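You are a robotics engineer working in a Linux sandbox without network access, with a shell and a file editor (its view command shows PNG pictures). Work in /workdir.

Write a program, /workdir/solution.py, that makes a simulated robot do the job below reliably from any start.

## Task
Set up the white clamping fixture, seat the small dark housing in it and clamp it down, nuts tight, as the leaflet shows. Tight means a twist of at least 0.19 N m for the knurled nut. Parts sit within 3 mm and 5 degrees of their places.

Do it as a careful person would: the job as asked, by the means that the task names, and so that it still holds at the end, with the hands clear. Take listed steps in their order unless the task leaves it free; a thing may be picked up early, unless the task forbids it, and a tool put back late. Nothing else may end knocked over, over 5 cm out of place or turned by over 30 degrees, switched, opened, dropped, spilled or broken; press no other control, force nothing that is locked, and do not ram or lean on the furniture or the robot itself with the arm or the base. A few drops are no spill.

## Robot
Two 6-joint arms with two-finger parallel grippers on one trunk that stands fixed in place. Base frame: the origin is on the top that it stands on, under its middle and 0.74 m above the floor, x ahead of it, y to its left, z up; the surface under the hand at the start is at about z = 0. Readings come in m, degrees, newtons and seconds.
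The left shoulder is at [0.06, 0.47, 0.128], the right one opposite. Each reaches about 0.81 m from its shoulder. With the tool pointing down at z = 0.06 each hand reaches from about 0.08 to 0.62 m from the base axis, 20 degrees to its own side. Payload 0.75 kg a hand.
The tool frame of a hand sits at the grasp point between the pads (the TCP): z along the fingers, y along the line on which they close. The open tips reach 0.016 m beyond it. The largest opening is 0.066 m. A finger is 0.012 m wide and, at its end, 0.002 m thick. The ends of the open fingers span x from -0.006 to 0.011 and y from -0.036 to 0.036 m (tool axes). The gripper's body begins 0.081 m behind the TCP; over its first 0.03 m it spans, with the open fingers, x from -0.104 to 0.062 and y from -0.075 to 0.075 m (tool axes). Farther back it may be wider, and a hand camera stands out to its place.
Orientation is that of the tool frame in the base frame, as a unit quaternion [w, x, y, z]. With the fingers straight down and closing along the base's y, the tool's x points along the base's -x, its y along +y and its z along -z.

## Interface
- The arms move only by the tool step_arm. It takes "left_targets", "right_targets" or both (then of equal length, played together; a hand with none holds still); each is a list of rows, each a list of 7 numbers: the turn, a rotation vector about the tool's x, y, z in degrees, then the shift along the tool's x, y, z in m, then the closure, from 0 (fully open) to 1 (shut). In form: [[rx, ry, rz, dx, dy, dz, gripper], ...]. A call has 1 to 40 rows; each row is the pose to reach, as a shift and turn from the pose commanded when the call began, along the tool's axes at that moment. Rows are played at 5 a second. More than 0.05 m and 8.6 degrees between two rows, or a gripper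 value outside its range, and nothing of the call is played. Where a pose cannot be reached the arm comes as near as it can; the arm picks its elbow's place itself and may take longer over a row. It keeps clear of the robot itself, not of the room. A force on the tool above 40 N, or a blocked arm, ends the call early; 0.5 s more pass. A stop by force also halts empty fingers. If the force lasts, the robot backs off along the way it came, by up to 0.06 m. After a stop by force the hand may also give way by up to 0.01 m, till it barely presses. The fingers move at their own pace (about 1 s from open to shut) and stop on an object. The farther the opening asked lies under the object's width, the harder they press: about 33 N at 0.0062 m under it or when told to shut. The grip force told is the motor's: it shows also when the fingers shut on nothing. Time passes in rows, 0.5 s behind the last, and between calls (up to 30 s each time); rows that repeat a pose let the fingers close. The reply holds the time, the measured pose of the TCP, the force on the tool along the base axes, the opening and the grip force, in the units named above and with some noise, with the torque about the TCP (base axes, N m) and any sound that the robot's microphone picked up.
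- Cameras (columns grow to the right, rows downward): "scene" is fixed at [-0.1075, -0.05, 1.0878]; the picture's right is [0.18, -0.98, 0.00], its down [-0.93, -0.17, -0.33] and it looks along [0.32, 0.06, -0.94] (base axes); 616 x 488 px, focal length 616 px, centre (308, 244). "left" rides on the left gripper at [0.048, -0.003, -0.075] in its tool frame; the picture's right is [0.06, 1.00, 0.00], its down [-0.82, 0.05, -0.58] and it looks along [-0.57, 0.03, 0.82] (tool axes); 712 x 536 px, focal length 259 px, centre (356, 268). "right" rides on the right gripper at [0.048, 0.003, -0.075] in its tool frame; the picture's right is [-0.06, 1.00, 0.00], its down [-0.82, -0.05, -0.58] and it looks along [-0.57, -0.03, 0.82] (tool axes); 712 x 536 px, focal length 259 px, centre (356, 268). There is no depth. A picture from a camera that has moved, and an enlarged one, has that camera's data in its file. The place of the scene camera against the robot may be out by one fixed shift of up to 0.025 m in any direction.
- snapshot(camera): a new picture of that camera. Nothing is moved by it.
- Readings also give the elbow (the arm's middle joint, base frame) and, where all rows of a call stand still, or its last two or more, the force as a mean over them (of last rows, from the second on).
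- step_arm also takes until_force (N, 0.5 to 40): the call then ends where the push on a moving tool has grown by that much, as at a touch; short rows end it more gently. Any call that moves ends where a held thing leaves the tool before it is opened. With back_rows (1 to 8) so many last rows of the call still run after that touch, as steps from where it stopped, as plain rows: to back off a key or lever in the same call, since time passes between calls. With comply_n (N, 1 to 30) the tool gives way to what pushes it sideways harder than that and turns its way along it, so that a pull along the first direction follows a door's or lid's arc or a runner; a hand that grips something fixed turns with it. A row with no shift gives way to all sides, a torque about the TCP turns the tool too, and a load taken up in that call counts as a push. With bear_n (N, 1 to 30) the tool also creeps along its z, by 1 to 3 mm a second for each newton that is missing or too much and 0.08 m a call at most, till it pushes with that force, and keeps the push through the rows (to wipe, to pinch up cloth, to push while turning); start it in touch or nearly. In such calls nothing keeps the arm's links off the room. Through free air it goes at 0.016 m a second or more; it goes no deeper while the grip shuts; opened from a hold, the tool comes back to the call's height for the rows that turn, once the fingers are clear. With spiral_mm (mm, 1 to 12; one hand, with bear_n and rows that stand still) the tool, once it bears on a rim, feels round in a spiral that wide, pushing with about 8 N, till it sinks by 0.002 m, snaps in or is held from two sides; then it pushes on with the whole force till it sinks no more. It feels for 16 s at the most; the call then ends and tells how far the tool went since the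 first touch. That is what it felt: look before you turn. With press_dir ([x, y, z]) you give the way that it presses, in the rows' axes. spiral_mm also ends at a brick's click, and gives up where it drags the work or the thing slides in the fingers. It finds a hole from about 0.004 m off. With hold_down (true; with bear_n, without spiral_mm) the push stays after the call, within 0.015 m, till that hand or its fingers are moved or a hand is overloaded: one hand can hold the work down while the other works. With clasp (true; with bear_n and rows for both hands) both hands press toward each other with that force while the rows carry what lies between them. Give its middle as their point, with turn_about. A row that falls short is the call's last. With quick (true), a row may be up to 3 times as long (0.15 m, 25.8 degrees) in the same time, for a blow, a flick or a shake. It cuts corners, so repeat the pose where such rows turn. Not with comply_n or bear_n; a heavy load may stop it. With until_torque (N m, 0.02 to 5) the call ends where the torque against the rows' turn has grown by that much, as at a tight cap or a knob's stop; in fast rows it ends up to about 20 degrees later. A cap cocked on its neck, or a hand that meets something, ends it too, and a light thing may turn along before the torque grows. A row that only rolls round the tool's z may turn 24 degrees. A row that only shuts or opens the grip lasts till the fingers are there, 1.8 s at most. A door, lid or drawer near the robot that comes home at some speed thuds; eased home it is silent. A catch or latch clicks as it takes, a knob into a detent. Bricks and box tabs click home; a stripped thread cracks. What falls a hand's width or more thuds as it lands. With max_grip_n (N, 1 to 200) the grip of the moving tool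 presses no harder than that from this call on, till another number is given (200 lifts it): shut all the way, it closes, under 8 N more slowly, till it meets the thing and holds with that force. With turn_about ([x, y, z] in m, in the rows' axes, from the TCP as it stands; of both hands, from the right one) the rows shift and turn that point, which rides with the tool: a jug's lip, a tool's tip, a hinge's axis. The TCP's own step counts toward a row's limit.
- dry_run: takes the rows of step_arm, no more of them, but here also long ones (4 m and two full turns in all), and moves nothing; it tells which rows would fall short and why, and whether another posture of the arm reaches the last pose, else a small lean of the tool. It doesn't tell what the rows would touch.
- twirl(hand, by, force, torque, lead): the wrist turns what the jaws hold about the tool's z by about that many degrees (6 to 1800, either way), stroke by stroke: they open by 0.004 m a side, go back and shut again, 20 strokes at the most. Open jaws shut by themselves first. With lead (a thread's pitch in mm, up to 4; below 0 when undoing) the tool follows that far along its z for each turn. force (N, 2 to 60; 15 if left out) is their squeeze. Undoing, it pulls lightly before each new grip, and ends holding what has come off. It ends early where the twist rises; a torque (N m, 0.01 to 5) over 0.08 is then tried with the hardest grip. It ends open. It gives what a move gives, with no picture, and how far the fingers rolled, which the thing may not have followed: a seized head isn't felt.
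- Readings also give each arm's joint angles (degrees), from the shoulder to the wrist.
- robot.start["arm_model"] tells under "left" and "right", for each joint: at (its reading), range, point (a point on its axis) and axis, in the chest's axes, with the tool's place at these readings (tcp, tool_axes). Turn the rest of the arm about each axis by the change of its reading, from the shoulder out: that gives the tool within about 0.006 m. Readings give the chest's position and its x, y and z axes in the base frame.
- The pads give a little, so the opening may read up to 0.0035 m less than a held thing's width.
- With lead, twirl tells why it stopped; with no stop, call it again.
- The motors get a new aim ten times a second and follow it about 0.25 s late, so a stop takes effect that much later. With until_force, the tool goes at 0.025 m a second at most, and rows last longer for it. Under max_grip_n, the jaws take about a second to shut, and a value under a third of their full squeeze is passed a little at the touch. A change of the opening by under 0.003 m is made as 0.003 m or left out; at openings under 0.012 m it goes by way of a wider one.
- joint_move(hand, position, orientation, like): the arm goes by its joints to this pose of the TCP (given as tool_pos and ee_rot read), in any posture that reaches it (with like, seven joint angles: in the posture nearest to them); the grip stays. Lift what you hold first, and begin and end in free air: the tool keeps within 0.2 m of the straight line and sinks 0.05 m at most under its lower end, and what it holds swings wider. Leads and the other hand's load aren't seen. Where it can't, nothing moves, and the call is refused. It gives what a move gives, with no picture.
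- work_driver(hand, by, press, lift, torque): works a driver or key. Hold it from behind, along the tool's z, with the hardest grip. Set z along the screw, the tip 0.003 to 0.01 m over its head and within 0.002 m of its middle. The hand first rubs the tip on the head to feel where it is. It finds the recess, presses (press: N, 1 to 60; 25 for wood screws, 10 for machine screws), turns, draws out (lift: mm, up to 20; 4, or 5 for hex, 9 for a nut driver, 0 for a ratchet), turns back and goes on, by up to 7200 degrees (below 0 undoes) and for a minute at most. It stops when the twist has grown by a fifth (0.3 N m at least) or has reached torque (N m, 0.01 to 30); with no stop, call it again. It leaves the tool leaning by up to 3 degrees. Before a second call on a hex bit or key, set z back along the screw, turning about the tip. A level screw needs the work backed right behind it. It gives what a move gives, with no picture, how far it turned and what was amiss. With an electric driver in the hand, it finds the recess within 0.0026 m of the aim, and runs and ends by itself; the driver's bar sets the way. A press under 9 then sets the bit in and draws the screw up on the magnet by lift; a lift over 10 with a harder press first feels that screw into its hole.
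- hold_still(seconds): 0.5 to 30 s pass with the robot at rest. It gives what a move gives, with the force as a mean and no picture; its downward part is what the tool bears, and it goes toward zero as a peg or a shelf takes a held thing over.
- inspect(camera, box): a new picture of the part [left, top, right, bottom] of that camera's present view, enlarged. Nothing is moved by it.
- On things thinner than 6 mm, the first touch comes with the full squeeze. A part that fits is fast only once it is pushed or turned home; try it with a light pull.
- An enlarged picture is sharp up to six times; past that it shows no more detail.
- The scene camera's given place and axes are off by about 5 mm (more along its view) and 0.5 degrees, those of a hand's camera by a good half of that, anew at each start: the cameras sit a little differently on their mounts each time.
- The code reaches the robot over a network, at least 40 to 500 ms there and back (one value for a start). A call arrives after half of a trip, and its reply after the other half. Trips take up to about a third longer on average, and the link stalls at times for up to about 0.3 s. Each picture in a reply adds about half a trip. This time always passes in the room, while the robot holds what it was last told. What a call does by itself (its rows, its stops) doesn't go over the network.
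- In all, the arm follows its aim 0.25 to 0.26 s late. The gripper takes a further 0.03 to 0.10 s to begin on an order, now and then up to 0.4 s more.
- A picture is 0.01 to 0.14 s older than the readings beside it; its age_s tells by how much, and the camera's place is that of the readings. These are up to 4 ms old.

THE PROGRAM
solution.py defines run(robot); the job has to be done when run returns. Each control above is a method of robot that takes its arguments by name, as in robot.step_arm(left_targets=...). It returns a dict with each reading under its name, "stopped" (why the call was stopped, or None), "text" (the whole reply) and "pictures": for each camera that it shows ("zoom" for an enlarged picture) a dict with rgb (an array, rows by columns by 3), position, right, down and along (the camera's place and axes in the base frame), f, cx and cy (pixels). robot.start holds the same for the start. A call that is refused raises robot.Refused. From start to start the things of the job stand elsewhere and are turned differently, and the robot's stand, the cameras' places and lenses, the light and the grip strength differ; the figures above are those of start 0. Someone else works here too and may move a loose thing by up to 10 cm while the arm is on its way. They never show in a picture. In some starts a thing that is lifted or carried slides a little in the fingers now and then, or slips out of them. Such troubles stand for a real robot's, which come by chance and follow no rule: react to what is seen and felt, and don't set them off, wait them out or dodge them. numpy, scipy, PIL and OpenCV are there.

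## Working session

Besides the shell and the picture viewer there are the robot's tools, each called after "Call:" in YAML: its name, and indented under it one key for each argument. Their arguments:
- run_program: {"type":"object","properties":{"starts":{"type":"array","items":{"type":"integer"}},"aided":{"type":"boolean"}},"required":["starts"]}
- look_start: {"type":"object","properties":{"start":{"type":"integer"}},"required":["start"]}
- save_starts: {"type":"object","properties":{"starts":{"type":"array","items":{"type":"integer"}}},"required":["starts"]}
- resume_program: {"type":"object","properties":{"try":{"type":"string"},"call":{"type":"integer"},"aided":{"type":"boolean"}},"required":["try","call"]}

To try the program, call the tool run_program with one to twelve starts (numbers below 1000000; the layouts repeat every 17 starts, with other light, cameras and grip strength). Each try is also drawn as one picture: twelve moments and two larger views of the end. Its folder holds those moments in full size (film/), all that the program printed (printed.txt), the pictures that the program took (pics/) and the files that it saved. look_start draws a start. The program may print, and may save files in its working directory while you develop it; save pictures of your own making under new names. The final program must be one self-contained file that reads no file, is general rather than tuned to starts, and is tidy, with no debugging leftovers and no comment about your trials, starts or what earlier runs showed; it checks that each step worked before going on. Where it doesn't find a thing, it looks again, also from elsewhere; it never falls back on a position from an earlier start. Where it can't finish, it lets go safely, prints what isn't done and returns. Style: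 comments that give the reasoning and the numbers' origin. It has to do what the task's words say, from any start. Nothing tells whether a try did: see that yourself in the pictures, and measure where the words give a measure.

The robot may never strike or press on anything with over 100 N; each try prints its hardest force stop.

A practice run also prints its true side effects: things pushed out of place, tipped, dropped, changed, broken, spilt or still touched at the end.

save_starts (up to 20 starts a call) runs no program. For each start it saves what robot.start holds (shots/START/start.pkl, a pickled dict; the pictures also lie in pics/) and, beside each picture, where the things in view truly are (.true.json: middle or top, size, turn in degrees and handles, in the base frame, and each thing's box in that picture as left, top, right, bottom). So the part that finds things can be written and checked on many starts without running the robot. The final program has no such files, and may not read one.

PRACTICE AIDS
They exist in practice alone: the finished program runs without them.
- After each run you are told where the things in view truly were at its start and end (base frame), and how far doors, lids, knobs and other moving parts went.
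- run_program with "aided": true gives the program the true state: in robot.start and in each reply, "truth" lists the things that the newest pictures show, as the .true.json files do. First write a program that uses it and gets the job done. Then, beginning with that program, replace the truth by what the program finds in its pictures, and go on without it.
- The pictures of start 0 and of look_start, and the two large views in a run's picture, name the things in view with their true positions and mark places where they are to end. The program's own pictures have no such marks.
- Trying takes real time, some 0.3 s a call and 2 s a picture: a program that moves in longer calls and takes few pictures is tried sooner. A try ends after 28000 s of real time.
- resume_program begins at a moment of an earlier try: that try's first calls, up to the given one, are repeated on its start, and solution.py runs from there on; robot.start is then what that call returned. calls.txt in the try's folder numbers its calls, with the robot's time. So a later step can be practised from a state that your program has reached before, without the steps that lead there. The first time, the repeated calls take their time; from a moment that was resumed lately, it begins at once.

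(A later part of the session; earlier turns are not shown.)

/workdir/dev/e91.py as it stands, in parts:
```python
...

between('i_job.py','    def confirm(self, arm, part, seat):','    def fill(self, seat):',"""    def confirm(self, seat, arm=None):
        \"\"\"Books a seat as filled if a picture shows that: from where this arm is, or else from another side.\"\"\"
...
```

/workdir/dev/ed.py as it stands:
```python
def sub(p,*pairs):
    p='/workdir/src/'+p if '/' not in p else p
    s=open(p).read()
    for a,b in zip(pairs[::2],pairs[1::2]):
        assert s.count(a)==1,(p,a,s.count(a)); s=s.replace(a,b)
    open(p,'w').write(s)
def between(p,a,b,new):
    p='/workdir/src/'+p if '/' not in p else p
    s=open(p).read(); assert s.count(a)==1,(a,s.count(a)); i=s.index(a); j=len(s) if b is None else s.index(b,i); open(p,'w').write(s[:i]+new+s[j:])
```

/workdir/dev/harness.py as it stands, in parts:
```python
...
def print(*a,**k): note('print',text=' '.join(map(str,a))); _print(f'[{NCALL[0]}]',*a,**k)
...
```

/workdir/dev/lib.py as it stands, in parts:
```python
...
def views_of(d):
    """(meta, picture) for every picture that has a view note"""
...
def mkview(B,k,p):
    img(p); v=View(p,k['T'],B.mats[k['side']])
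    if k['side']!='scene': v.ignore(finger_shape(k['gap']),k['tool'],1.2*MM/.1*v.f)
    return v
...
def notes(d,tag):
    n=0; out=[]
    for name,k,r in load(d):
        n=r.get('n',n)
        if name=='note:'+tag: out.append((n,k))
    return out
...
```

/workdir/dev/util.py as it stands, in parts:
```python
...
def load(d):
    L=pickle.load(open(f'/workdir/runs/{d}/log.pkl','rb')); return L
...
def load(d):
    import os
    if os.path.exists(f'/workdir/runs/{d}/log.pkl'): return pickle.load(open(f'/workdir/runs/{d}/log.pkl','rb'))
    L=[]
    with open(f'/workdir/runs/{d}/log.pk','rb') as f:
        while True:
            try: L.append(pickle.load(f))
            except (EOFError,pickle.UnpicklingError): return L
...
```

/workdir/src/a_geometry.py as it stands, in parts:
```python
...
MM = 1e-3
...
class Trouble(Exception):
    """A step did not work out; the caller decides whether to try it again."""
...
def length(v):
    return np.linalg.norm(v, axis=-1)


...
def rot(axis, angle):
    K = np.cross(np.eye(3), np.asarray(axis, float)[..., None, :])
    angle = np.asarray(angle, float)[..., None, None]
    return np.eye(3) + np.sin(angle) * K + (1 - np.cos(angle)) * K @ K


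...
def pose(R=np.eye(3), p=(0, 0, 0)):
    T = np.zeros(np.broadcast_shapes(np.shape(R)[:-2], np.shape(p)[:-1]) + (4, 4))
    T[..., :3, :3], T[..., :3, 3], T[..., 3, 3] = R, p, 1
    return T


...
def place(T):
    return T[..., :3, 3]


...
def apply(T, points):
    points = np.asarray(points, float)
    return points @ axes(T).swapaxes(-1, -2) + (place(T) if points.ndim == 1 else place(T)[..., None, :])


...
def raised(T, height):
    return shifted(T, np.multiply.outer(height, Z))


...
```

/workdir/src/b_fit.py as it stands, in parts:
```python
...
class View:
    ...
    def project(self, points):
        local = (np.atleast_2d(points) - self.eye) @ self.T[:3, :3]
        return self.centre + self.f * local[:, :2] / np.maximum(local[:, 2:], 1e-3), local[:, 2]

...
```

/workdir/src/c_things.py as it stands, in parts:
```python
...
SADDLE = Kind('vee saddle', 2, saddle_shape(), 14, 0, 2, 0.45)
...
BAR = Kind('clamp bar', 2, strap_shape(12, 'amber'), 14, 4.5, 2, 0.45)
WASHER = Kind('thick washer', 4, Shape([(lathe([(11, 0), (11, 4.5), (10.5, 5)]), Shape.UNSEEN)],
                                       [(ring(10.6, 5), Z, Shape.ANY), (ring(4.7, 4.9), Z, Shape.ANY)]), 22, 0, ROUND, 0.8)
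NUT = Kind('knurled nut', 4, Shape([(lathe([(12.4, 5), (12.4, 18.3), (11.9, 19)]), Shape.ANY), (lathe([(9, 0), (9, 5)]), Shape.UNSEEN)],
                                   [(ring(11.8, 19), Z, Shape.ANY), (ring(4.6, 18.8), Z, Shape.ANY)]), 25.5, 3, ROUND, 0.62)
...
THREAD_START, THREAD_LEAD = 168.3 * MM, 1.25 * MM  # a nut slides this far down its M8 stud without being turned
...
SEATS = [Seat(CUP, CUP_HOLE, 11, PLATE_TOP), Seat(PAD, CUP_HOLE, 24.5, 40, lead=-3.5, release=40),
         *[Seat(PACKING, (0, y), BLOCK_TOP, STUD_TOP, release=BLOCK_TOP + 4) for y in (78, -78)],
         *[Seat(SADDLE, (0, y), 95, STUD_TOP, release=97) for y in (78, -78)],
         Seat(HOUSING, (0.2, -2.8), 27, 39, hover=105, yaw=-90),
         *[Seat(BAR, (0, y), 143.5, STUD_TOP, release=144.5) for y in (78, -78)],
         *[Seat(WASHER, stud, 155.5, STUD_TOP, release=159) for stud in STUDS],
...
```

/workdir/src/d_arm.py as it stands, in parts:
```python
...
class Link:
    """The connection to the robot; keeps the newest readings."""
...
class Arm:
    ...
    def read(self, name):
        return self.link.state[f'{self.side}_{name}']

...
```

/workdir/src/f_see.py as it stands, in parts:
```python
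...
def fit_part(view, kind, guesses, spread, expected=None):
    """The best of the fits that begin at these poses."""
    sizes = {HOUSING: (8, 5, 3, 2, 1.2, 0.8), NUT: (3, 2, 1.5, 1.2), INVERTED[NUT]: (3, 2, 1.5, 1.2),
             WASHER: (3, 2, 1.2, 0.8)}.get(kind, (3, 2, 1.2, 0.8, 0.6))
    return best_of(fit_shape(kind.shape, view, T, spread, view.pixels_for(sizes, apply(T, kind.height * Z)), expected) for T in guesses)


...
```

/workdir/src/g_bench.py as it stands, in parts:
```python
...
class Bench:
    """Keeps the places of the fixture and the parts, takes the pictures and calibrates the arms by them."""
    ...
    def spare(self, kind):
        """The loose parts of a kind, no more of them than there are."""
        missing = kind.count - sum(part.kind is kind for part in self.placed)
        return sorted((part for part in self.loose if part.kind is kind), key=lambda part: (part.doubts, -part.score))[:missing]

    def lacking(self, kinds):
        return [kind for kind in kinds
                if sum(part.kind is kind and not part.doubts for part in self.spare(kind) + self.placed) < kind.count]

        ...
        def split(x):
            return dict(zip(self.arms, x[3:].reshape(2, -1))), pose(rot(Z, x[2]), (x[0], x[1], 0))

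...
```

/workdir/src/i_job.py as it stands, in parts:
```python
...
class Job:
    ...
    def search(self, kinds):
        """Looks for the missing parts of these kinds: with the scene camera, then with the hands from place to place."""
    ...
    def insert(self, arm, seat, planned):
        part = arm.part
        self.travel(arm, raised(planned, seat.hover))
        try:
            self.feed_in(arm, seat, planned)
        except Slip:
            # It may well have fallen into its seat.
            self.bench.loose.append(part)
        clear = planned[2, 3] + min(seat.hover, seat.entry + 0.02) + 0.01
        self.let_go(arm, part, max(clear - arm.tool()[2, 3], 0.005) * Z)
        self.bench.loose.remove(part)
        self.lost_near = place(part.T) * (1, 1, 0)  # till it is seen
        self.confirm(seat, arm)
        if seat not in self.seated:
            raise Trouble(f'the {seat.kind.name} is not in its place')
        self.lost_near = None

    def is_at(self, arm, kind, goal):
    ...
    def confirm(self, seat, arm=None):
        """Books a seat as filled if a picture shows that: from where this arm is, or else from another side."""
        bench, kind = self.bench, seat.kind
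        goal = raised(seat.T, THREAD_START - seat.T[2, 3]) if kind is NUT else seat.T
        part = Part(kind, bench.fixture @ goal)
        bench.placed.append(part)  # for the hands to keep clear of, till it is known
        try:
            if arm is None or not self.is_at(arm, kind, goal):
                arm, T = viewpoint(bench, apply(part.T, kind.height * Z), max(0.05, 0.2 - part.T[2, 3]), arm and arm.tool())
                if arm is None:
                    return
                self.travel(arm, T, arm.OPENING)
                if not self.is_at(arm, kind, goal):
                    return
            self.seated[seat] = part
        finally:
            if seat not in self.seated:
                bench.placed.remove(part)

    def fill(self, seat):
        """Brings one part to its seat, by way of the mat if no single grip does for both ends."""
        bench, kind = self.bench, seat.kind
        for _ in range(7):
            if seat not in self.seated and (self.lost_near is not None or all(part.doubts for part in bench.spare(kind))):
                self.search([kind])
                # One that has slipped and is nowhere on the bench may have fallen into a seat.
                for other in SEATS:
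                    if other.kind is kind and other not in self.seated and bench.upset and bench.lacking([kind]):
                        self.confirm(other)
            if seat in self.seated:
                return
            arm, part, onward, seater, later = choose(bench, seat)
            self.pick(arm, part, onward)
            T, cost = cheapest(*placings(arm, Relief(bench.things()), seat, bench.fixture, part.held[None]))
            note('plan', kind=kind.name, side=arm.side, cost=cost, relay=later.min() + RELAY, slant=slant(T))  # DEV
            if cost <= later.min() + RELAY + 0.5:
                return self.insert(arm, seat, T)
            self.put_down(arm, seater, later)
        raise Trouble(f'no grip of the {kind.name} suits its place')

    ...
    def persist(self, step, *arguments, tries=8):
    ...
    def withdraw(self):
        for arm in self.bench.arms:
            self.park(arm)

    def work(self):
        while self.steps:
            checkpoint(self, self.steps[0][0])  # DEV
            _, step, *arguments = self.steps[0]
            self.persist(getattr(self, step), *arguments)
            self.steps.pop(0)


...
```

View /workdir/tmp/a.png

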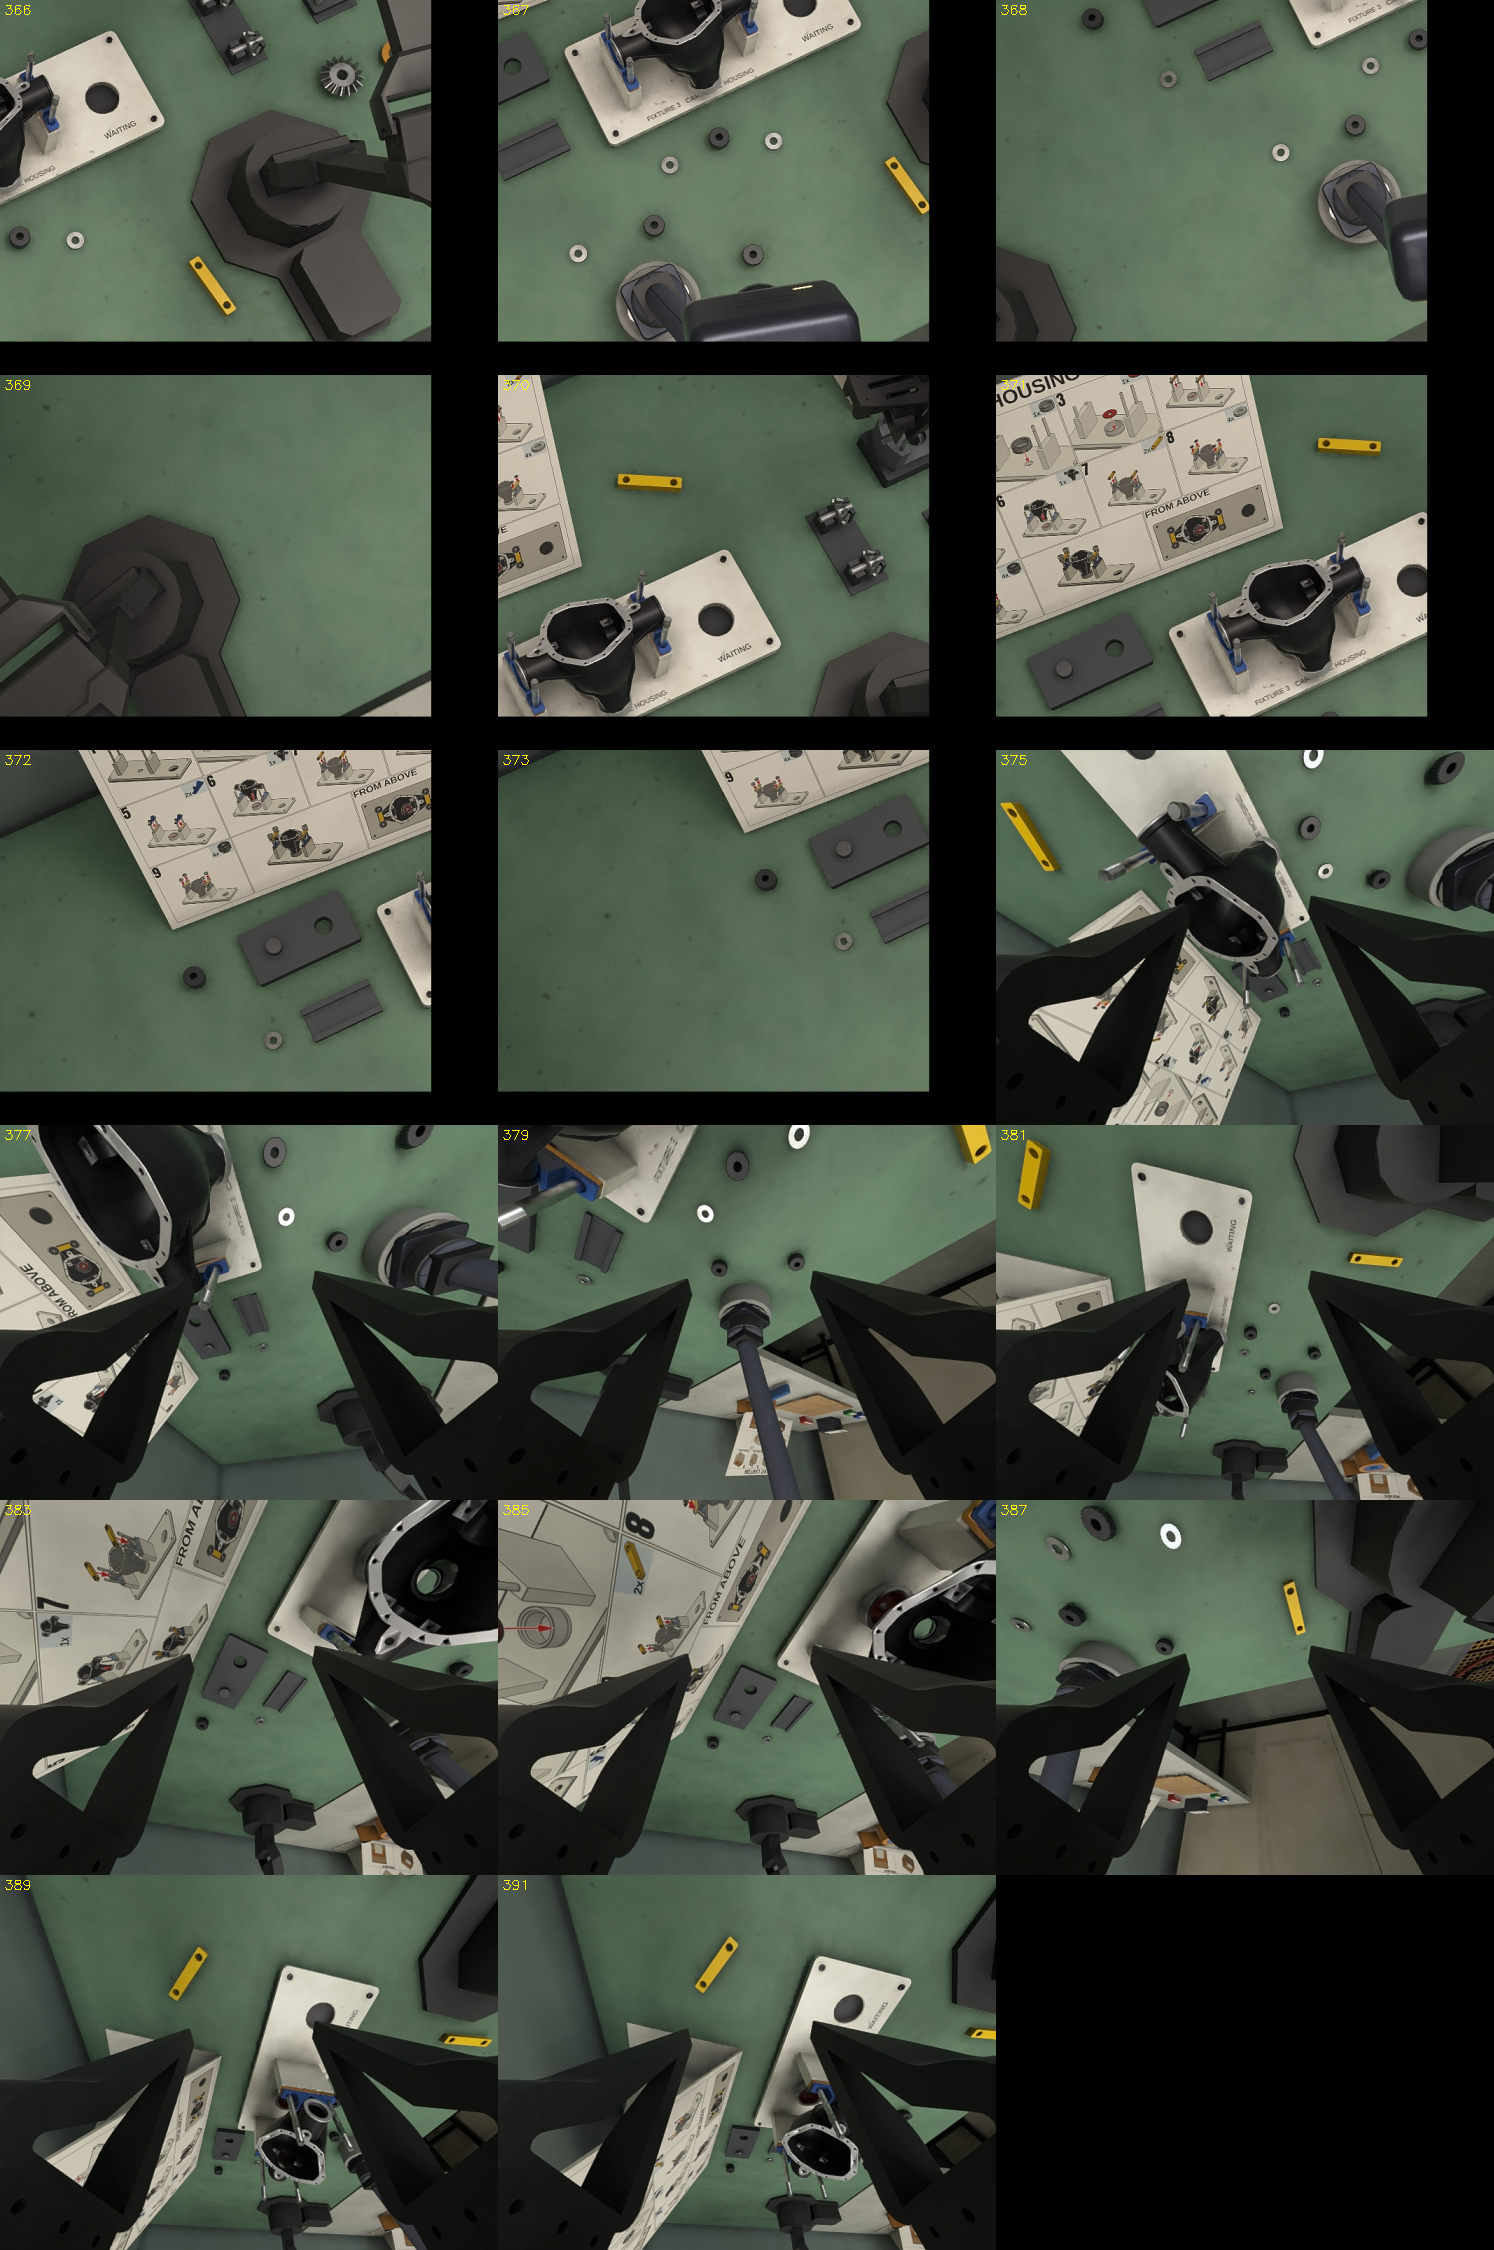

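```bash
cd /workdir/runs; grep -l "housing slipped" 0[0-3]*/printed.txt | head -20; cd ../dev; cat > t92.py <<'E'
from lib import *
import os,re
for p in sorted(glob.glob('/workdir/runs/0[23]*/printed.txt')):
    d=p.split('/')[-2]; s=open(p).read()
    if not re.search(r'slipped out of the hand \(stopped',s) or not os.path.exists(f'/workdir/runs/{d}/log.pk'): continue
    try: L=load(d)
    except Exception as e: continue
    n=0; g=None; tg=0; t=0; dist=0; last=None
    for name,k,r in L:
        n=r.get('n',n); t=r.get('time',t)
        if name=='note:grip': g=k; tg=t; ng=n
        if r.get('stopped') and 'left the' in r['stopped'] and g:
            side='left' if 'left hand' in r['stopped'] else 'right'
            P=np.array(r[side+'_tool_pos']); print(d,n,g['kind'],'calls after grip',n-ng,'t %.1f'%(t-tg),'moved',((P-place(g['got']))/MM).round(),r['stopped'][:18])
E
timeout 300 python t92.py
```

```text
027_start40/printed.txt
037_start1034/printed.txt
037_start1035/printed.txt
037_start1036/printed.txt
037_start1037/printed.txt
037_start1038/printed.txt
037_start1039/printed.txt
037_start1040/printed.txt
021_start11 250 vee saddle calls after grip 53 t 83.2 moved [100.  87.  73.] stopped in row 9 (
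023_start17 809 knurled nut calls after grip 4 t 6.6 moved [124.  40.  68.] stopped in row 6 (
023_start20 106 nose pad calls after grip 13 t 23.2 moved [ 111. -116.   39.] stopped in row 5 (
023_start23 122 packing piece calls after grip 4 t 7.1 moved [ 31.  22. 136.] stopped in row 5 (
023_start23 245 vee saddle calls after grip 4 t 12.5 moved [ 193. -548.   21.] stopped in row 30 
023_start23 419 clamp bar calls after grip 2 t 3.3 moved [ 0.  0. 29.] stopped in row 3 (
023_start23 470 clamp bar calls after grip 6 t 15.5 moved [  1.  -0. 118.] stopped in row 5 (
023_start32 151 packing piece calls after grip 1 t 1.5 moved [ 3. -5. 13.] stopped in row 6 (
027_start36 463 thick washer calls after grip 4 t 7.2 moved [  88. -182.   68.] stopped in row 12 
027_start36 643 knurled nut calls after grip 4 t 6.8 moved [  25. -120.   67.] stopped in row 6 (
027_start36 665 knurled nut calls after grip 4 t 7.2 moved [  35. -164.   63.] stopped in row 7 (
027_start40 327 housing calls after grip 2 t 3.8 moved [-3. -3. 40.] stopped in row 6 (
027_start41 197 packing piece calls after grip 4 t 6.7 moved [ 46. -40. 170.] stopped in row 7 (
027_start41 221 packing piece calls after grip 4 t 6.6 moved [ 52. -47. 171.] stopped in row 7 (
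027_start41 709 knurled nut calls after grip 4 t 6.3 moved [ -5. -12. 149.] stopped in row 6 (
027_start47 118 packing piece calls after grip 2 t 3.4 moved [-3.  1. 30.] stopped in row 3 (
027_start50 322 clamp bar calls after grip 1 t 1.9 moved [-10.  -3.  17.] stopped in row 7 (
033_start52 124 nose pad calls after grip 4 t 11.7 moved [-209.  185.   59.] stopped in row 29 
033_start53 49 locating cup calls after grip 1 t 2.3 moved [ 1.  5. 14.] stopped in row 7 (
033_start53 629 knurled nut calls after grip 4 t 6.1 moved [ 43. -25. 181.] stopped in row 8 (
033_start58 214 packing piece calls after grip 4 t 5.6 moved [  2. -13. 135.] stopped in row 4 (
033_start58 609 knurled nut calls after grip 4 t 5.3 moved [ -5.  -8. 145.] stopped in row 5 (
033_start58 634 knurled nut calls after grip 1 t 1.5 moved [-1. -7. 14.] stopped in row 6 (
034_start1021 365 clamp bar calls after grip 1 t 0.9 moved [-1.  7.  5.] stopped in row 2 (
034_start1022 226 packing piece calls after grip 4 t 8.1 moved [-61.  15.  70.] stopped in row 5 (
034_start1023 108 locating cup calls after grip 4 t 5.8 moved [  9.   4. 176.] stopped in row 6 (
034_start1023 1155 nut on its side calls after grip 2 t 3.5 moved [ 1. -3. 30.] stopped in row 3 (
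034_start1024 345 clamp bar calls after grip 2 t 3.4 moved [-3. -1. 30.] stopped in row 3 (
035_start1031 73 knurled nut calls after grip 2 t 3.3 moved [ 3.  3. 33.] stopped in row 3 (
035_start1033 76 knurled nut calls after grip 4 t 5.8 moved [ -1.  -5. 188.] stopped in row 6 (
035_start1033 263 nut on its head calls after grip 1 t 1.7 moved [-3.  3. 18.] stopped in row 7 (
037_start1034 195 vee saddle calls after grip 4 t 5.3 moved [  1.  -3. 142.] stopped in row 5 (
037_start1038 69 locating cup calls after grip 4 t 6.1 moved [  0.  -8. 212.] stopped in row 8 (
037_start1038 120 nose pad calls after grip 4 t 7.8 moved [ -7.   7. 148.] stopped in row 5 (
037_start72 97 nose pad calls after grip 4 t 12.4 moved [ 132. -210.   55.] stopped in row 40 
```

```bash
cd /workdir/dev; cat build.sh final.sh; cat > x26.py <<'E'


# practice only: forgets a seated part, to exercise the look into the seats
def _run(robot):
    job=Job(robot); job.steps=job.steps[:4]
    job.work()
    for k in (1,2):
        seat=SEATS[k]; job.bench.placed.remove(job.seated.pop(seat)); job.lost_near=place(job.bench.fixture)*(1,1,0); job.bench.upset=True
        job.persist(job.fill,seat); print('after',k,[SEATS.index(s) for s in job.seated],[(p.kind.name) for p in job.bench.placed])
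    job.persist(job.fill,SEATS[3]); print([SEATS.index(s) for s in job.seated]); job.withdraw()
E
cd ..; dev/build.sh dev/x26.py
```

```text
#!/bin/bash
cd /workdir; cat src/*.py dev/harness.py "$@" > solution.py; python -c "import ast;ast.parse(open('solution.py').read())"
#!/bin/bash
cd /workdir; cat src/*.py | grep -v '# DEV$' > solution.py; python -c "import ast;ast.parse(open('solution.py').read())"; python -m pyflakes solution.py 2>/dev/null; wc solution.py; grep -n 'note(\|checkpoint\|DEV' solution.py
```

Call:
run_program:
  starts: [1041,1042]
  aided: true

```text
start 1041: the program ran to its end; ended at 1685 s after 739 calls; force stops 0; side effects: none; picture: runs/038_start1041/film.png
truly, at the start (base frame, m): locating cup middle [0.243, -0.055, 0.015], turned 127.0 degrees; nose pad middle [0.45, 0.145, 0.024], turned -90.0 degrees; small axle housing middle [0.359, -0.272, 0.068], turned 0.0 degrees; brass packing piece middle [0.352, 0.095, 0.011], turned -89.0 degrees; vee saddle middle [0.476, -0.153, 0.012], turned 160.0 degrees; clamp bar middle [0.203, -0.198, 0.006], turned 162.0 degrees; brass packing piece middle [0.302, 0.142, 0.008], turned -99.0 degrees; vee saddle middle [0.402, 0.23, 0.012], turned 31.0 degrees; clamp bar middle [0.261, -0.158, 0.006], turned 18.0 degrees; thick washer middle [0.273, 0.031, 0.003], turned 60.0 degrees; thick washer middle [0.402, 0.049, 0.003], turned 29.0 degrees; thick washer middle [0.173, 0.193, 0.003], turned -146.0 degrees; thick washer middle [0.167, 0.011, 0.003], turned -165.0 degrees; knurled nut middle [0.48, -0.004, 0.01], turned -71.0 degrees; knurled nut middle [0.09, 0.079, 0.01], turned 124.0 degrees; knurled nut middle [0.296, 0.197, 0.01], turned -37.0 degrees
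truly, at the end (base frame, m): locating cup middle [0.362, -0.119, 0.026], turned -144.0 degrees; nose pad middle [0.362, -0.119, 0.026], turned 65.0 degrees; small axle housing middle [0.359, -0.272, 0.068], turned 0.0 degrees; brass packing piece middle [0.37, -0.034, 0.092], turned -90.0 degrees; vee saddle middle [0.476, -0.153, 0.012], turned 160.0 degrees; clamp bar middle [0.203, -0.198, 0.006], turned 162.0 degrees; brass packing piece middle [0.37, -0.033, 0.098], turned 90.0 degrees; vee saddle middle [0.402, 0.23, 0.012], turned 31.0 degrees; clamp bar middle [0.261, -0.158, 0.006], turned 18.0 degrees; thick washer middle [0.273, 0.031, 0.003], turned 60.0 degrees; thick washer middle [0.402, 0.049, 0.003], turned 29.0 degrees; thick washer middle [0.173, 0.193, 0.003], turned -146.0 degrees; thick washer middle [0.167, 0.011, 0.003], turned -165.0 degrees; knurled nut middle [0.48, -0.004, 0.01], turned -71.0 degrees; knurled nut middle [0.09, 0.079, 0.01], turned 124.0 degrees; knurled nut middle [0.296, 0.197, 0.01], turned -37.0 degrees
[196] after 1 [0, 2, 1] ['locating cup', 'packing piece', 'nose pad']
[213] Trying again: the fingers shut to 0 mm on the packing piece.
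[219] Trying again: the packing piece is not where it was seen.
[265] after 2 [0, 1, 2] ['locating cup', 'nose pad', 'packing piece']
[269] Trying again: the packing piece is not where it was seen.
[331] Trying again: no way to bring a packing piece to its place.
[399] Trying again: no way to bring a packing piece to its place.
[467] Trying again: no way to bring a packing piece to its place.
[535] Trying again: no way to bring a packing piece to its place.
[603] Trying again: no way to bring a packing piece to its place.
[671] Trying again: no way to bring a packing piece to its place.
[739] Traceback (most recent call last):
  File "solution.py", line 2272, in run
    try: _run(robot)
         ~~~~^^^^^^^
  File "solution.py", line 2285, in _run
    job.persist(job.fill,SEATS[3]); print([SEATS.index(s) for s in job.seated]); job.withdraw()
    ~~~~~~~~~~~^^^^^^^^^^^^^^^^^^^
  File "solution.py", line 2186, in persist
    return step(*arguments)
  File "solution.py", line 2070, in fill
    arm, part, onward, seater, later = choose(bench, seat)
                                       ~~~~~~^^^^^^^^^^^^^
  File "solution.py", line 1600, in choose
    raise Trouble(f'no way to bring a {seat.kind.name} to its place')
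<run_path>.Trouble: no way to bring a packing piece to its place

start 1042: the program ran to its end; ended at 1709 s after 721 calls; force stops 0; side effects: none; picture: runs/038_start1042/film.png
truly, at the start (base frame, m): locating cup middle [0.224, 0.228, 0.015], turned -108.0 degrees; nose pad middle [0.45, 0.145, 0.024], turned -90.0 degrees; small axle housing middle [0.359, -0.272, 0.068], turned 0.0 degrees; brass packing piece middle [0.352, 0.077, 0.011], turned -80.0 degrees; vee saddle middle [0.43, 0.245, 0.012], turned -89.0 degrees; clamp bar middle [0.121, -0.285, 0.006], turned -106.0 degrees; brass packing piece middle [0.345, 0.159, 0.007], turned -85.0 degrees; vee saddle middle [0.153, 0.127, 0.012], turned -139.0 degrees; clamp bar middle [0.248, -0.107, 0.006], turned -169.0 degrees; thick washer middle [0.24, 0.054, 0.003], turned 94.0 degrees; thick washer middle [0.313, 0.293, 0.003], turned 9.0 degrees; thick washer middle [0.234, -0.021, 0.003], turned 64.0 degrees; thick washer middle [0.187, 0.34, 0.003], turned 0.0 degrees; knurled nut middle [0.117, -0.175, 0.01], turned 75.0 degrees; knurled nut middle [0.476, -0.181, 0.01], turned 152.0 degrees; knurled nut middle [0.496, -0.088, 0.01], turned 42.0 degrees
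truly, at the end (base frame, m): locating cup middle [0.362, -0.12, 0.026], turned 123.0 degrees; nose pad middle [0.362, -0.12, 0.026], turned 35.0 degrees; small axle housing middle [0.359, -0.272, 0.068], turned 0.0 degrees; brass packing piece middle [0.37, -0.033, 0.092], turned -90.0 degrees; vee saddle middle [0.43, 0.245, 0.012], turned -89.0 degrees; clamp bar middle [0.121, -0.285, 0.006], turned -106.0 degrees; brass packing piece middle [0.371, -0.033, 0.098], turned -90.0 degrees; vee saddle middle [0.149, 0.119, 0.012], turned -130.0 degrees; clamp bar middle [0.248, -0.107, 0.006], turned -169.0 degrees; thick washer middle [0.24, 0.054, 0.003], turned 94.0 degrees; thick washer middle [0.313, 0.293, 0.003], turned 9.0 degrees; thick washer middle [0.234, -0.021, 0.003], turned 64.0 degrees; thick washer middle [0.187, 0.34, 0.003], turned 0.0 degrees; knurled nut middle [0.117, -0.175, 0.01], turned 75.0 degrees; knurled nut middle [0.476, -0.181, 0.01], turned 152.0 degrees; knurled nut middle [0.496, -0.088, 0.01], turned 42.0 degrees
[51] Trying again: the locating cup slipped out of the hand (stopped in row 5 (left hand): the held thing left the tool; the commanded pose is now the measured one).
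[85] Trying again: the locating cup is not where it was seen.
[160] Trying again: the nose pad slipped out of the hand (stopped in row 3 (right hand): the held thing left the tool; the commanded pose is now the measured one).
[175] Trying again: the nose pad is not where it was seen.
[233] Trying again: the packing piece has turned in the fingers.
[323] after 1 [0, 2, 1] ['locating cup', 'packing piece', 'nose pad']
[378] after 2 [0, 1, 2] ['locating cup', 'nose pad', 'packing piece']
[378] Trying again: no way to bring a packing piece to its place.
[384] Trying again: the packing piece is not where it was seen.
[390] Trying again: the packing piece is not where it was seen.
[449] Trying again: no way to bring a packing piece to its place.
[517] Trying again: no way to bring a packing piece to its place.
[585] Trying again: no way to bring a packing piece to its place.
[653] Trying again: no way to bring a packing piece to its place.
[721] Traceback (most recent call last):
  File "solution.py", line 2272, in run
    try: _run(robot)
         ~~~~^^^^^^^
  File "solution.py", line 2285, in _run
    job.persist(job.fill,SEATS[3]); print([SEATS.index(s) for s in job.seated]); job.withdraw()
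    ~~~~~~~~~~~^^^^^^^^^^^^^^^^^^^
  File "solution.py", line 2186, in persist
    return step(*arguments)
  File "solution.py", line 2070, in fill
    arm, part, onward, seater, later = choose(bench, seat)
                                       ~~~~~~^^^^^^^^^^^^^
  File "solution.py", line 1600, in choose
    raise Trouble(f'no way to bring a {seat.kind.name} to its place')
<run_path>.Trouble: no way to bring a packing piece to its place
```

```bash
cd /workdir/dev; cat > e92.py <<'E'
from ed import *
sub('i_job.py',
"""            if seat not in self.seated and (self.lost_near is not None or all(part.doubts for part in bench.spare(kind))):
                self.search([kind])
                # One that has slipped and is nowhere on the bench may have fallen into a seat.
                for other in SEATS:
                    if other.kind is kind and other not in self.seated and bench.upset and bench.lacking([kind]):
                        self.confirm(other)
            if seat in self.seated:
                return
""","""            self.look_into_seats(kind)
            if seat in self.seated:
                return
            if self.lost_near is not None or all(part.doubts for part in bench.spare(kind)):
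                self.search([kind])
""",
"""    def fill(self, seat):
""","""    def look_into_seats(self, kind):
        \"\"\"A part that was lost over the fixture may have fallen into a seat. The hand goes on a little after a slip.\"\"\"
        for seat in SEATS:
            if (self.lost_near is not None and seat.kind is kind and seat not in self.seated
                    and length((place(self.bench.fixture @ seat.T) - self.lost_near)[:2]) < 0.07):
                self.confirm(seat)

    def fill(self, seat):
""",
"""            self.seated[seat] = part
        finally:""","""            self.seated[seat], self.lost_near = part, None
        finally:""",
"""            raise Trouble(f'the {seat.kind.name} is not in its place')
        self.lost_near = None
""","""            raise Trouble(f'the {seat.kind.name} is not in its place')
""")
E
python e92.py; sed -n '/    def insert/,/    def clear_the_way/p' ../src/i_job.py | grep -v '^$' | head -90
cat > t93.py <<'E'
from lib import *
NEXT={'packing piece':SADDLE,'vee saddle':BAR,'clamp bar':WASHER,'thick washer':NUT}
for d in sys.argv[1:]:
    L,st,V=views_of(d); B=Bench(Link(types.SimpleNamespace(start=st))); P={p['n']:(k,p) for k,p in V}
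    n=0; out=[]
    for name,k,r in L:
        n=r.get('n',n)
        if name=='note:cal': F=pose(rot(Z,k['x'][2]),(k['x'][0],k['x'][1],0))
        if name=='note:confirm' and k['kind'] in NEXT:
            v=mkview(B,*P[n]); kind=NEXT[k['kind']]
            for s in SEATS:
                if s.kind is kind:
                    g=F@(raised(s.T,THREAD_START-s.T[2,3]) if kind is NUT else s.T)
                    px=v.project(apply(g,kind.height*Z))[0][0]
                    if np.all(np.abs(px-np.array(v.size)/2)<np.array(v.size)*0.42):
                        f=fit_part(v,kind,[g],[0.05,0.05,0.03,0.001,0.001,0.004]); out.append((kind.name.split()[-1],round(f.support,2),f.points))
    print(d,out,flush=True)
E
(timeout 100 python t93.py 033_start52 033_start53 033_start54 & timeout 100 python t93.py 033_start55 033_start56 033_start58; wait)
```

```text
    def insert(self, arm, seat, planned):
        part = arm.part
        self.travel(arm, raised(planned, seat.hover))
        try:
            self.feed_in(arm, seat, planned)
        except Slip:
            # It may well have fallen into its seat.
            self.bench.loose.append(part)
        clear = planned[2, 3] + min(seat.hover, seat.entry + 0.02) + 0.01
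        self.let_go(arm, part, max(clear - arm.tool()[2, 3], 0.005) * Z)
        self.bench.loose.remove(part)
        self.lost_near = place(part.T) * (1, 1, 0)  # till it is seen
        self.confirm(seat, arm)
        if seat not in self.seated:
            raise Trouble(f'the {seat.kind.name} is not in its place')
    def is_at(self, arm, kind, goal):
        """Whether the hand sees a part at this pose on the fixture. The fixture, seen from the same spot, refines the calibration."""
        bench = self.bench
        arm.grip(arm.OPENING)
        view = bench.look(arm)
        fit = bench.fit_fixture(view)
        if fit.support > 0.6 and fit.points > 100:
            bench.sight(arm, view, fit)
            bench.calibrate()
        goal = bench.fixture @ goal
        view = bench.look(arm, apply(goal, kind.height * Z), min(1.15 * kind.size + 0.02, 0.17))
        if kind is PAD:
            # Down in the cup its edge is in the shade, but its colour shows.
            share = np.average(view.colour('red'), weights=kind.shape.silhouette(view, goal) * (1 - view.blind) + 1e-6)
            note('pad', share=share)  # DEV
            return share > 0.2
        fit = fit_part(view, kind, [goal], [0.05, 0.05, 0.03, 0.001, 0.001, 0.004])
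        note('confirm', kind=kind.name, support=fit.support, error=difference(fit.T, goal), points=fit.points)  # DEV
        return fit.support > 0.5
    def confirm(self, seat, arm=None):
        """Books a seat as filled if a picture shows that: from where this arm is, or else from another side."""
        bench, kind = self.bench, seat.kind
        goal = raised(seat.T, THREAD_START - seat.T[2, 3]) if kind is NUT else seat.T
        part = Part(kind, bench.fixture @ goal)
        bench.placed.append(part)  # for the hands to keep clear of, till it is known
        try:
            if arm is None or not self.is_at(arm, kind, goal):
                arm, T = viewpoint(bench, apply(part.T, kind.height * Z), max(0.05, 0.2 - part.T[2, 3]), arm and arm.tool())
                if arm is None:
                    return
                self.travel(arm, T, arm.OPENING)
                if not self.is_at(arm, kind, goal):
                    return
            self.seated[seat], self.lost_near = part, None
        finally:
            if seat not in self.seated:
                bench.placed.remove(part)
    def look_into_seats(self, kind):
        """A part that was lost over the fixture may have fallen into a seat. The hand goes on a little after a slip."""
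        for seat in SEATS:
            if (self.lost_near is not None and seat.kind is kind and seat not in self.seated
                    and length((place(self.bench.fixture @ seat.T) - self.lost_near)[:2]) < 0.07):
                self.confirm(seat)
    def fill(self, seat):
        """Brings one part to its seat, by way of the mat if no single grip does for both ends."""
        bench, kind = self.bench, seat.kind
        for _ in range(7):
            self.look_into_seats(kind)
            if seat in self.seated:
                return
            if self.lost_near is not None or all(part.doubts for part in bench.spare(kind)):
                self.search([kind])
            arm, part, onward, seater, later = choose(bench, seat)
            self.pick(arm, part, onward)
            T, cost = cheapest(*placings(arm, Relief(bench.things()), seat, bench.fixture, part.held[None]))
            note('plan', kind=kind.name, side=arm.side, cost=cost, relay=later.min() + RELAY, slant=slant(T))  # DEV
            if cost <= later.min() + RELAY + 0.5:
                return self.insert(arm, seat, T)
            self.put_down(arm, seater, later)
        raise Trouble(f'no grip of the {kind.name} suits its place')
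    def clear_the_way(self):
033_start52 []
033_start55 [('saddle', np.float64(0.11), 393), ('saddle', np.float64(0.11), 441), ('bar', np.float64(0.14), 360), ('bar', np.float64(0.15), 361), ('washer', np.float64(0.45), 93), ('washer', np.float64(0.43), 155), ('washer', np.float64(0.48), 103), ('washer', np.float64(0.49), 140), ('nut', np.float64(0.42), 675), ('nut', np.float64(0.54), 695), ('nut', np.float64(0.33), 580), ('nut', np.float64(0.5), 614)]
033_start53 [('saddle', np.float64(0.12), 394), ('saddle', np.float64(0.13), 392), ('bar', np.float64(0.16), 363), ('bar', np.float64(0.13), 362), ('washer', np.float64(0.39), 101), ('washer', np.float64(0.43), 148), ('washer', np.float64(0.43), 101), ('washer', np.float64(0.43), 148), ('nut', np.float64(0.28), 587), ('nut', np.float64(0.23), 589), ('nut', np.float64(0.33), 598), ('nut', np.float64(0.35), 585)]
033_start56 [('saddle', np.float64(0.11), 429), ('saddle', np.float64(0.11), 460), ('bar', np.float64(0.2), 367), ('bar', np.float64(0.18), 372), ('washer', np.float64(0.47), 143), ('washer', np.float64(0.34), 104), ('washer', np.float64(0.4), 99), ('washer', np.float64(0.52), 151), ('nut', np.float64(0.34), 603), ('nut', np.float64(0.44), 620), ('nut', np.float64(0.32), 579), ('nut', np.float64(0.46), 600)]
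033_start54 [('saddle', np.float64(0.12), 372), ('saddle', np.float64(0.11), 438), ('bar', np.float64(0.2), 363), ('bar', np.float64(0.15), 363), ('washer', np.float64(0.38), 93), ('washer', np.float64(0.35), 141), ('washer', np.float64(0.42), 153), ('washer', np.float64(0.29), 93), ('nut', np.float64(0.43), 661), ('nut', np.float64(0.35), 598), ('nut', np.float64(0.37), 602), ('nut', np.float64(0.4), 521)]
033_start58 [('saddle', np.float64(0.11), 415), ('saddle', np.float64(0.1), 431), ('bar', np.float64(0.15), 375), ('bar', np.float64(0.2), 357), ('washer', np.float64(0.42), 140), ('washer', np.float64(0.4), 105), ('washer', np.float64(0.37), 98), ('washer', np.float64(0.45), 150), ('nut', np.float64(0.28), 593), ('nut', np.float64(0.42), 508), ('nut', np.float64(0.41), 618), ('nut', np.float64(0.3), 582)]
```

```bash
cd /workdir/dev; cat > t94.py <<'E'
from lib import *
import collections,os
S=collections.defaultdict(list)
for p in sys.argv[1:]:
    d=p.split('/')[-1]
    if not os.path.exists(f'/workdir/runs/{d}/log.pk'): continue
    for n,k in notes(d,'confirm'): S[k['kind']].append((round(float(k['support']),2),d[-6:],n))
for k,v in S.items(): v.sort(); print(k,len(v),v[:9],'median',v[len(v)//2][0])
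E
(timeout 200 python t94.py ../runs/033_* & timeout 200 python t94.py ../runs/034_* ../runs/035_* > /tmp/b.txt; wait; echo; cat /tmp/b.txt)
```

```text
locating cup 12 [(0.75, 'tart58', 95), (0.91, 'tart53', 87), (0.91, 'tart57', 74), (0.92, 'tart52', 98), (0.92, 'tart61', 89), (0.92, 'tart62', 75), (0.93, 'tart59', 68), (0.93, 'tart60', 68), (0.94, 'tart51', 88)] median 0.93
packing piece 22 [(0.75, 'tart57', 185), (0.77, 'tart56', 170), (0.79, 'tart62', 159), (0.8, 'tart57', 155), (0.8, 'tart58', 186), (0.82, 'tart54', 143), (0.83, 'tart54', 180), (0.83, 'tart58', 255), (0.83, 'tart60', 200)] median 0.86
vee saddle 22 [(0.7, 'tart55', 225), (0.7, 'tart58', 319), (0.7, 'tart61', 183), (0.7, 'tart61', 206), (0.71, 'tart58', 281), (0.71, 'tart59', 250), (0.73, 'tart51', 237), (0.73, 'tart51', 277), (0.73, 'tart54', 203)] median 0.73
housing 11 [(0.89, 'tart58', 346), (0.9, 'tart59', 277), (0.9, 'tart60', 280), (0.91, 'tart53', 320), (0.91, 'tart54', 271), (0.91, 'tart61', 231), (0.92, 'tart55', 290), (0.92, 'tart57', 293), (0.94, 'tart51', 299)] median 0.91
clamp bar 22 [(0.84, 'tart59', 323), (0.87, 'tart61', 252), (0.88, 'tart55', 311), (0.89, 'tart51', 346), (0.89, 'tart56', 346), (0.9, 'tart60', 302), (0.9, 'tart60', 325), (0.91, 'tart53', 370), (0.91, 'tart54', 295)] median 0.92
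thick washer 44 [(0.72, 'tart62', 545), (0.77, 'tart53', 433), (0.78, 'tart51', 419), (0.78, 'tart53', 489), (0.78, 'tart59', 348), (0.79, 'tart53', 394), (0.8, 'tart54', 403), (0.8, 'tart61', 299), (0.81, 'tart62', 594)] median 0.87
knurled nut 44 [(0.78, 'tart58', 673), (0.82, 'tart58', 576), (0.82, 'tart58', 785), (0.82, 'tart61', 444), (0.83, 'tart55', 507), (0.83, 'tart56', 532), (0.83, 'tart58', 725), (0.83, 'tart62', 617), (0.84, 'tart62', 681)] median 0.88

locating cup 8 [(0.89, 'rt1026', 93), (0.91, 'rt1025', 106), (0.93, 'rt1022', 124), (0.93, 'rt1023', 145), (0.93, 'rt1024', 71), (0.94, 'rt1020', 103), (0.95, 'rt1021', 100), (0.95, 'rt1027', 104)] median 0.93
packing piece 17 [(0.08, 'rt1026', 209), (0.32, 'rt1026', 213), (0.73, 'rt1027', 200), (0.79, 'rt1025', 255), (0.8, 'rt1025', 299), (0.82, 'rt1023', 269), (0.82, 'rt1027', 242), (0.84, 'rt1021', 204), (0.84, 'rt1022', 284)] median 0.84
vee saddle 14 [(0.67, 'rt1027', 266), (0.69, 'rt1023', 338), (0.69, 'rt1024', 208), (0.7, 'rt1020', 317), (0.7, 'rt1021', 356), (0.71, 'rt1024', 247), (0.72, 'rt1027', 305), (0.73, 'rt1021', 264), (0.73, 'rt1022', 410)] median 0.73
housing 7 [(0.91, 'rt1023', 405), (0.91, 'rt1024', 271), (0.92, 'rt1021', 422), (0.93, 'rt1020', 394), (0.93, 'rt1027', 334), (0.94, 'rt1022', 479), (0.95, 'rt1025', 454)] median 0.93
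clamp bar 14 [(0.84, 'rt1025', 501), (0.86, 'rt1022', 502), (0.88, 'rt1025', 477), (0.9, 'rt1020', 517), (0.9, 'rt1021', 544), (0.9, 'rt1024', 296), (0.91, 'rt1021', 446), (0.91, 'rt1022', 553), (0.91, 'rt1023', 455)] median 0.91
thick washer 28 [(0.77, 'rt1022', 672), (0.79, 'rt1027', 576), (0.82, 'rt1022', 624), (0.82, 'rt1025', 549), (0.82, 'rt1025', 637), (0.83, 'rt1020', 629), (0.83, 'rt1027', 600), (0.84, 'rt1024', 452), (0.84, 'rt1025', 525)] median 0.86
knurled nut 47 [(0.81, 'rt1027', 771), (0.82, 'rt1023', 854), (0.82, 'rt1023', 1192), (0.82, 'rt1025', 685), (0.84, 'rt1027', 843), (0.85, 'rt1027', 716), (0.86, 'rt1024', 568), (0.87, 'rt1022', 865), (0.87, 'rt1023', 928)] median 0.92
```

```bash
cd /workdir/dev; python - <<'E'
from ed import *
sub('i_job.py',"""        return fit.support > 0.5

    def confirm""","""        # The edges round a bare stud bear out up to half of a ring, but next to nothing of a coloured strap.
        return fit.support > (0.63 if kind.round else 0.5)

    def confirm""")
E
cd ..; dev/final.sh; python dev/lint.py; awk 'length>140' solution.py | wc -l; cp -r src old/src_039; dev/build.sh; cat dev/harness.py | head -70
```

```text
  2197  15919 120375 solution.py
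long lines 7 159
7


# ---- dev harness (not part of the final program)
import pickle, time, traceback, io
LOG=[]
def note(kind_,**k): LOG.append(('note:'+kind_,k,{'pictures':{}}))
def _strip(r):
    r=dict(r); P={}
    for c,p in r.get('pictures',{}).items():
        p=dict(p); p['png']=cv2.imencode('.png',np.asarray(p.pop('rgb'))[:,:,::-1],[cv2.IMWRITE_PNG_COMPRESSION,1])[1]; P[c]=p
    r['pictures']=P; return r
_f=open('log.pk','wb')
def _dump():
    while LOG: pickle.dump(LOG.pop(0),_f)
    _f.flush()
_call=Link.call
NCALL=[0]; FIRST=[True]
def _logged(self,name,**a):
    if NCALL[0]>1350: print('DEV: too many calls'); raise SystemExit
    if FIRST[0]: LOG.append(('start',{},_strip(self.robot.start))); FIRST[0]=False
    r=_call(self,name,**a); NCALL[0]+=1; s=_strip(r); s['n']=NCALL[0]; LOG.append((name,a,s)); _dump(); return r
Link.call=_logged
_print=print
def print(*a,**k): note('print',text=' '.join(map(str,a))); _print(f'[{NCALL[0]}]',*a,**k)
class _P(pickle.Pickler):
    def persistent_id(self,o):
        if isinstance(o,Kind): return ('kind',o.name)
        if isinstance(o,Seat): return ('seat',SEATS.index(o))
        if isinstance(o,Link): return ('link',0)
        if isinstance(o,type) and o.__name__ in ('Job','Bench','Arm','Part'): return ('class',o.__name__)
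    def reducer_override(self,o):
        if type(o).__name__ in ('Job','Bench','Arm','Part'): return (object.__new__,(type(o),),o.__dict__)
        return NotImplemented
def checkpoint(job,tag):
    note('checkpoint',tag=tag,n=NCALL[0],left=len(job.steps))
    lens=[a.lens for a in job.bench.arms]+[job.bench.scene_lens]
    small=[dict(l,rgb=np.zeros(l['rgb'].shape,np.uint8)) for l in lens]
    job.bench.arms[0].lens,job.bench.arms[1].lens,job.bench.scene_lens=small
    b=io.BytesIO(); _P(b).dump(job); import zlib; open(f'state_{NCALL[0]}.pz','wb').write(zlib.compress(b.getvalue()))
    job.bench.arms[0].lens,job.bench.arms[1].lens,job.bench.scene_lens=lens
def restore(robot,path):
    import zlib
    link=Link(robot); NCALL[0]=int(path.split('_')[-1][:-3])
    class U(pickle.Unpickler):
        def persistent_load(self,i):
            return {'kind':lambda:[k for k in KINDS if k.name==i[1]][0],'seat':lambda:SEATS[i[1]],'link':lambda:link,'class':lambda:globals()[i[1]]}[i[0]]()
    job=U(io.BytesIO(zlib.decompress(open(path,'rb').read()))).load()
    if 'left_tool_pos' not in link.state: link.call('hold_still',seconds=.5)
    return job
_run=run
def run(robot):
    t=time.process_time()
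    try: _run(robot)
    except SystemExit: pass
    except Exception: print(traceback.format_exc()[-900:])
    note('end',cpu=time.process_time()-t); _dump()
```

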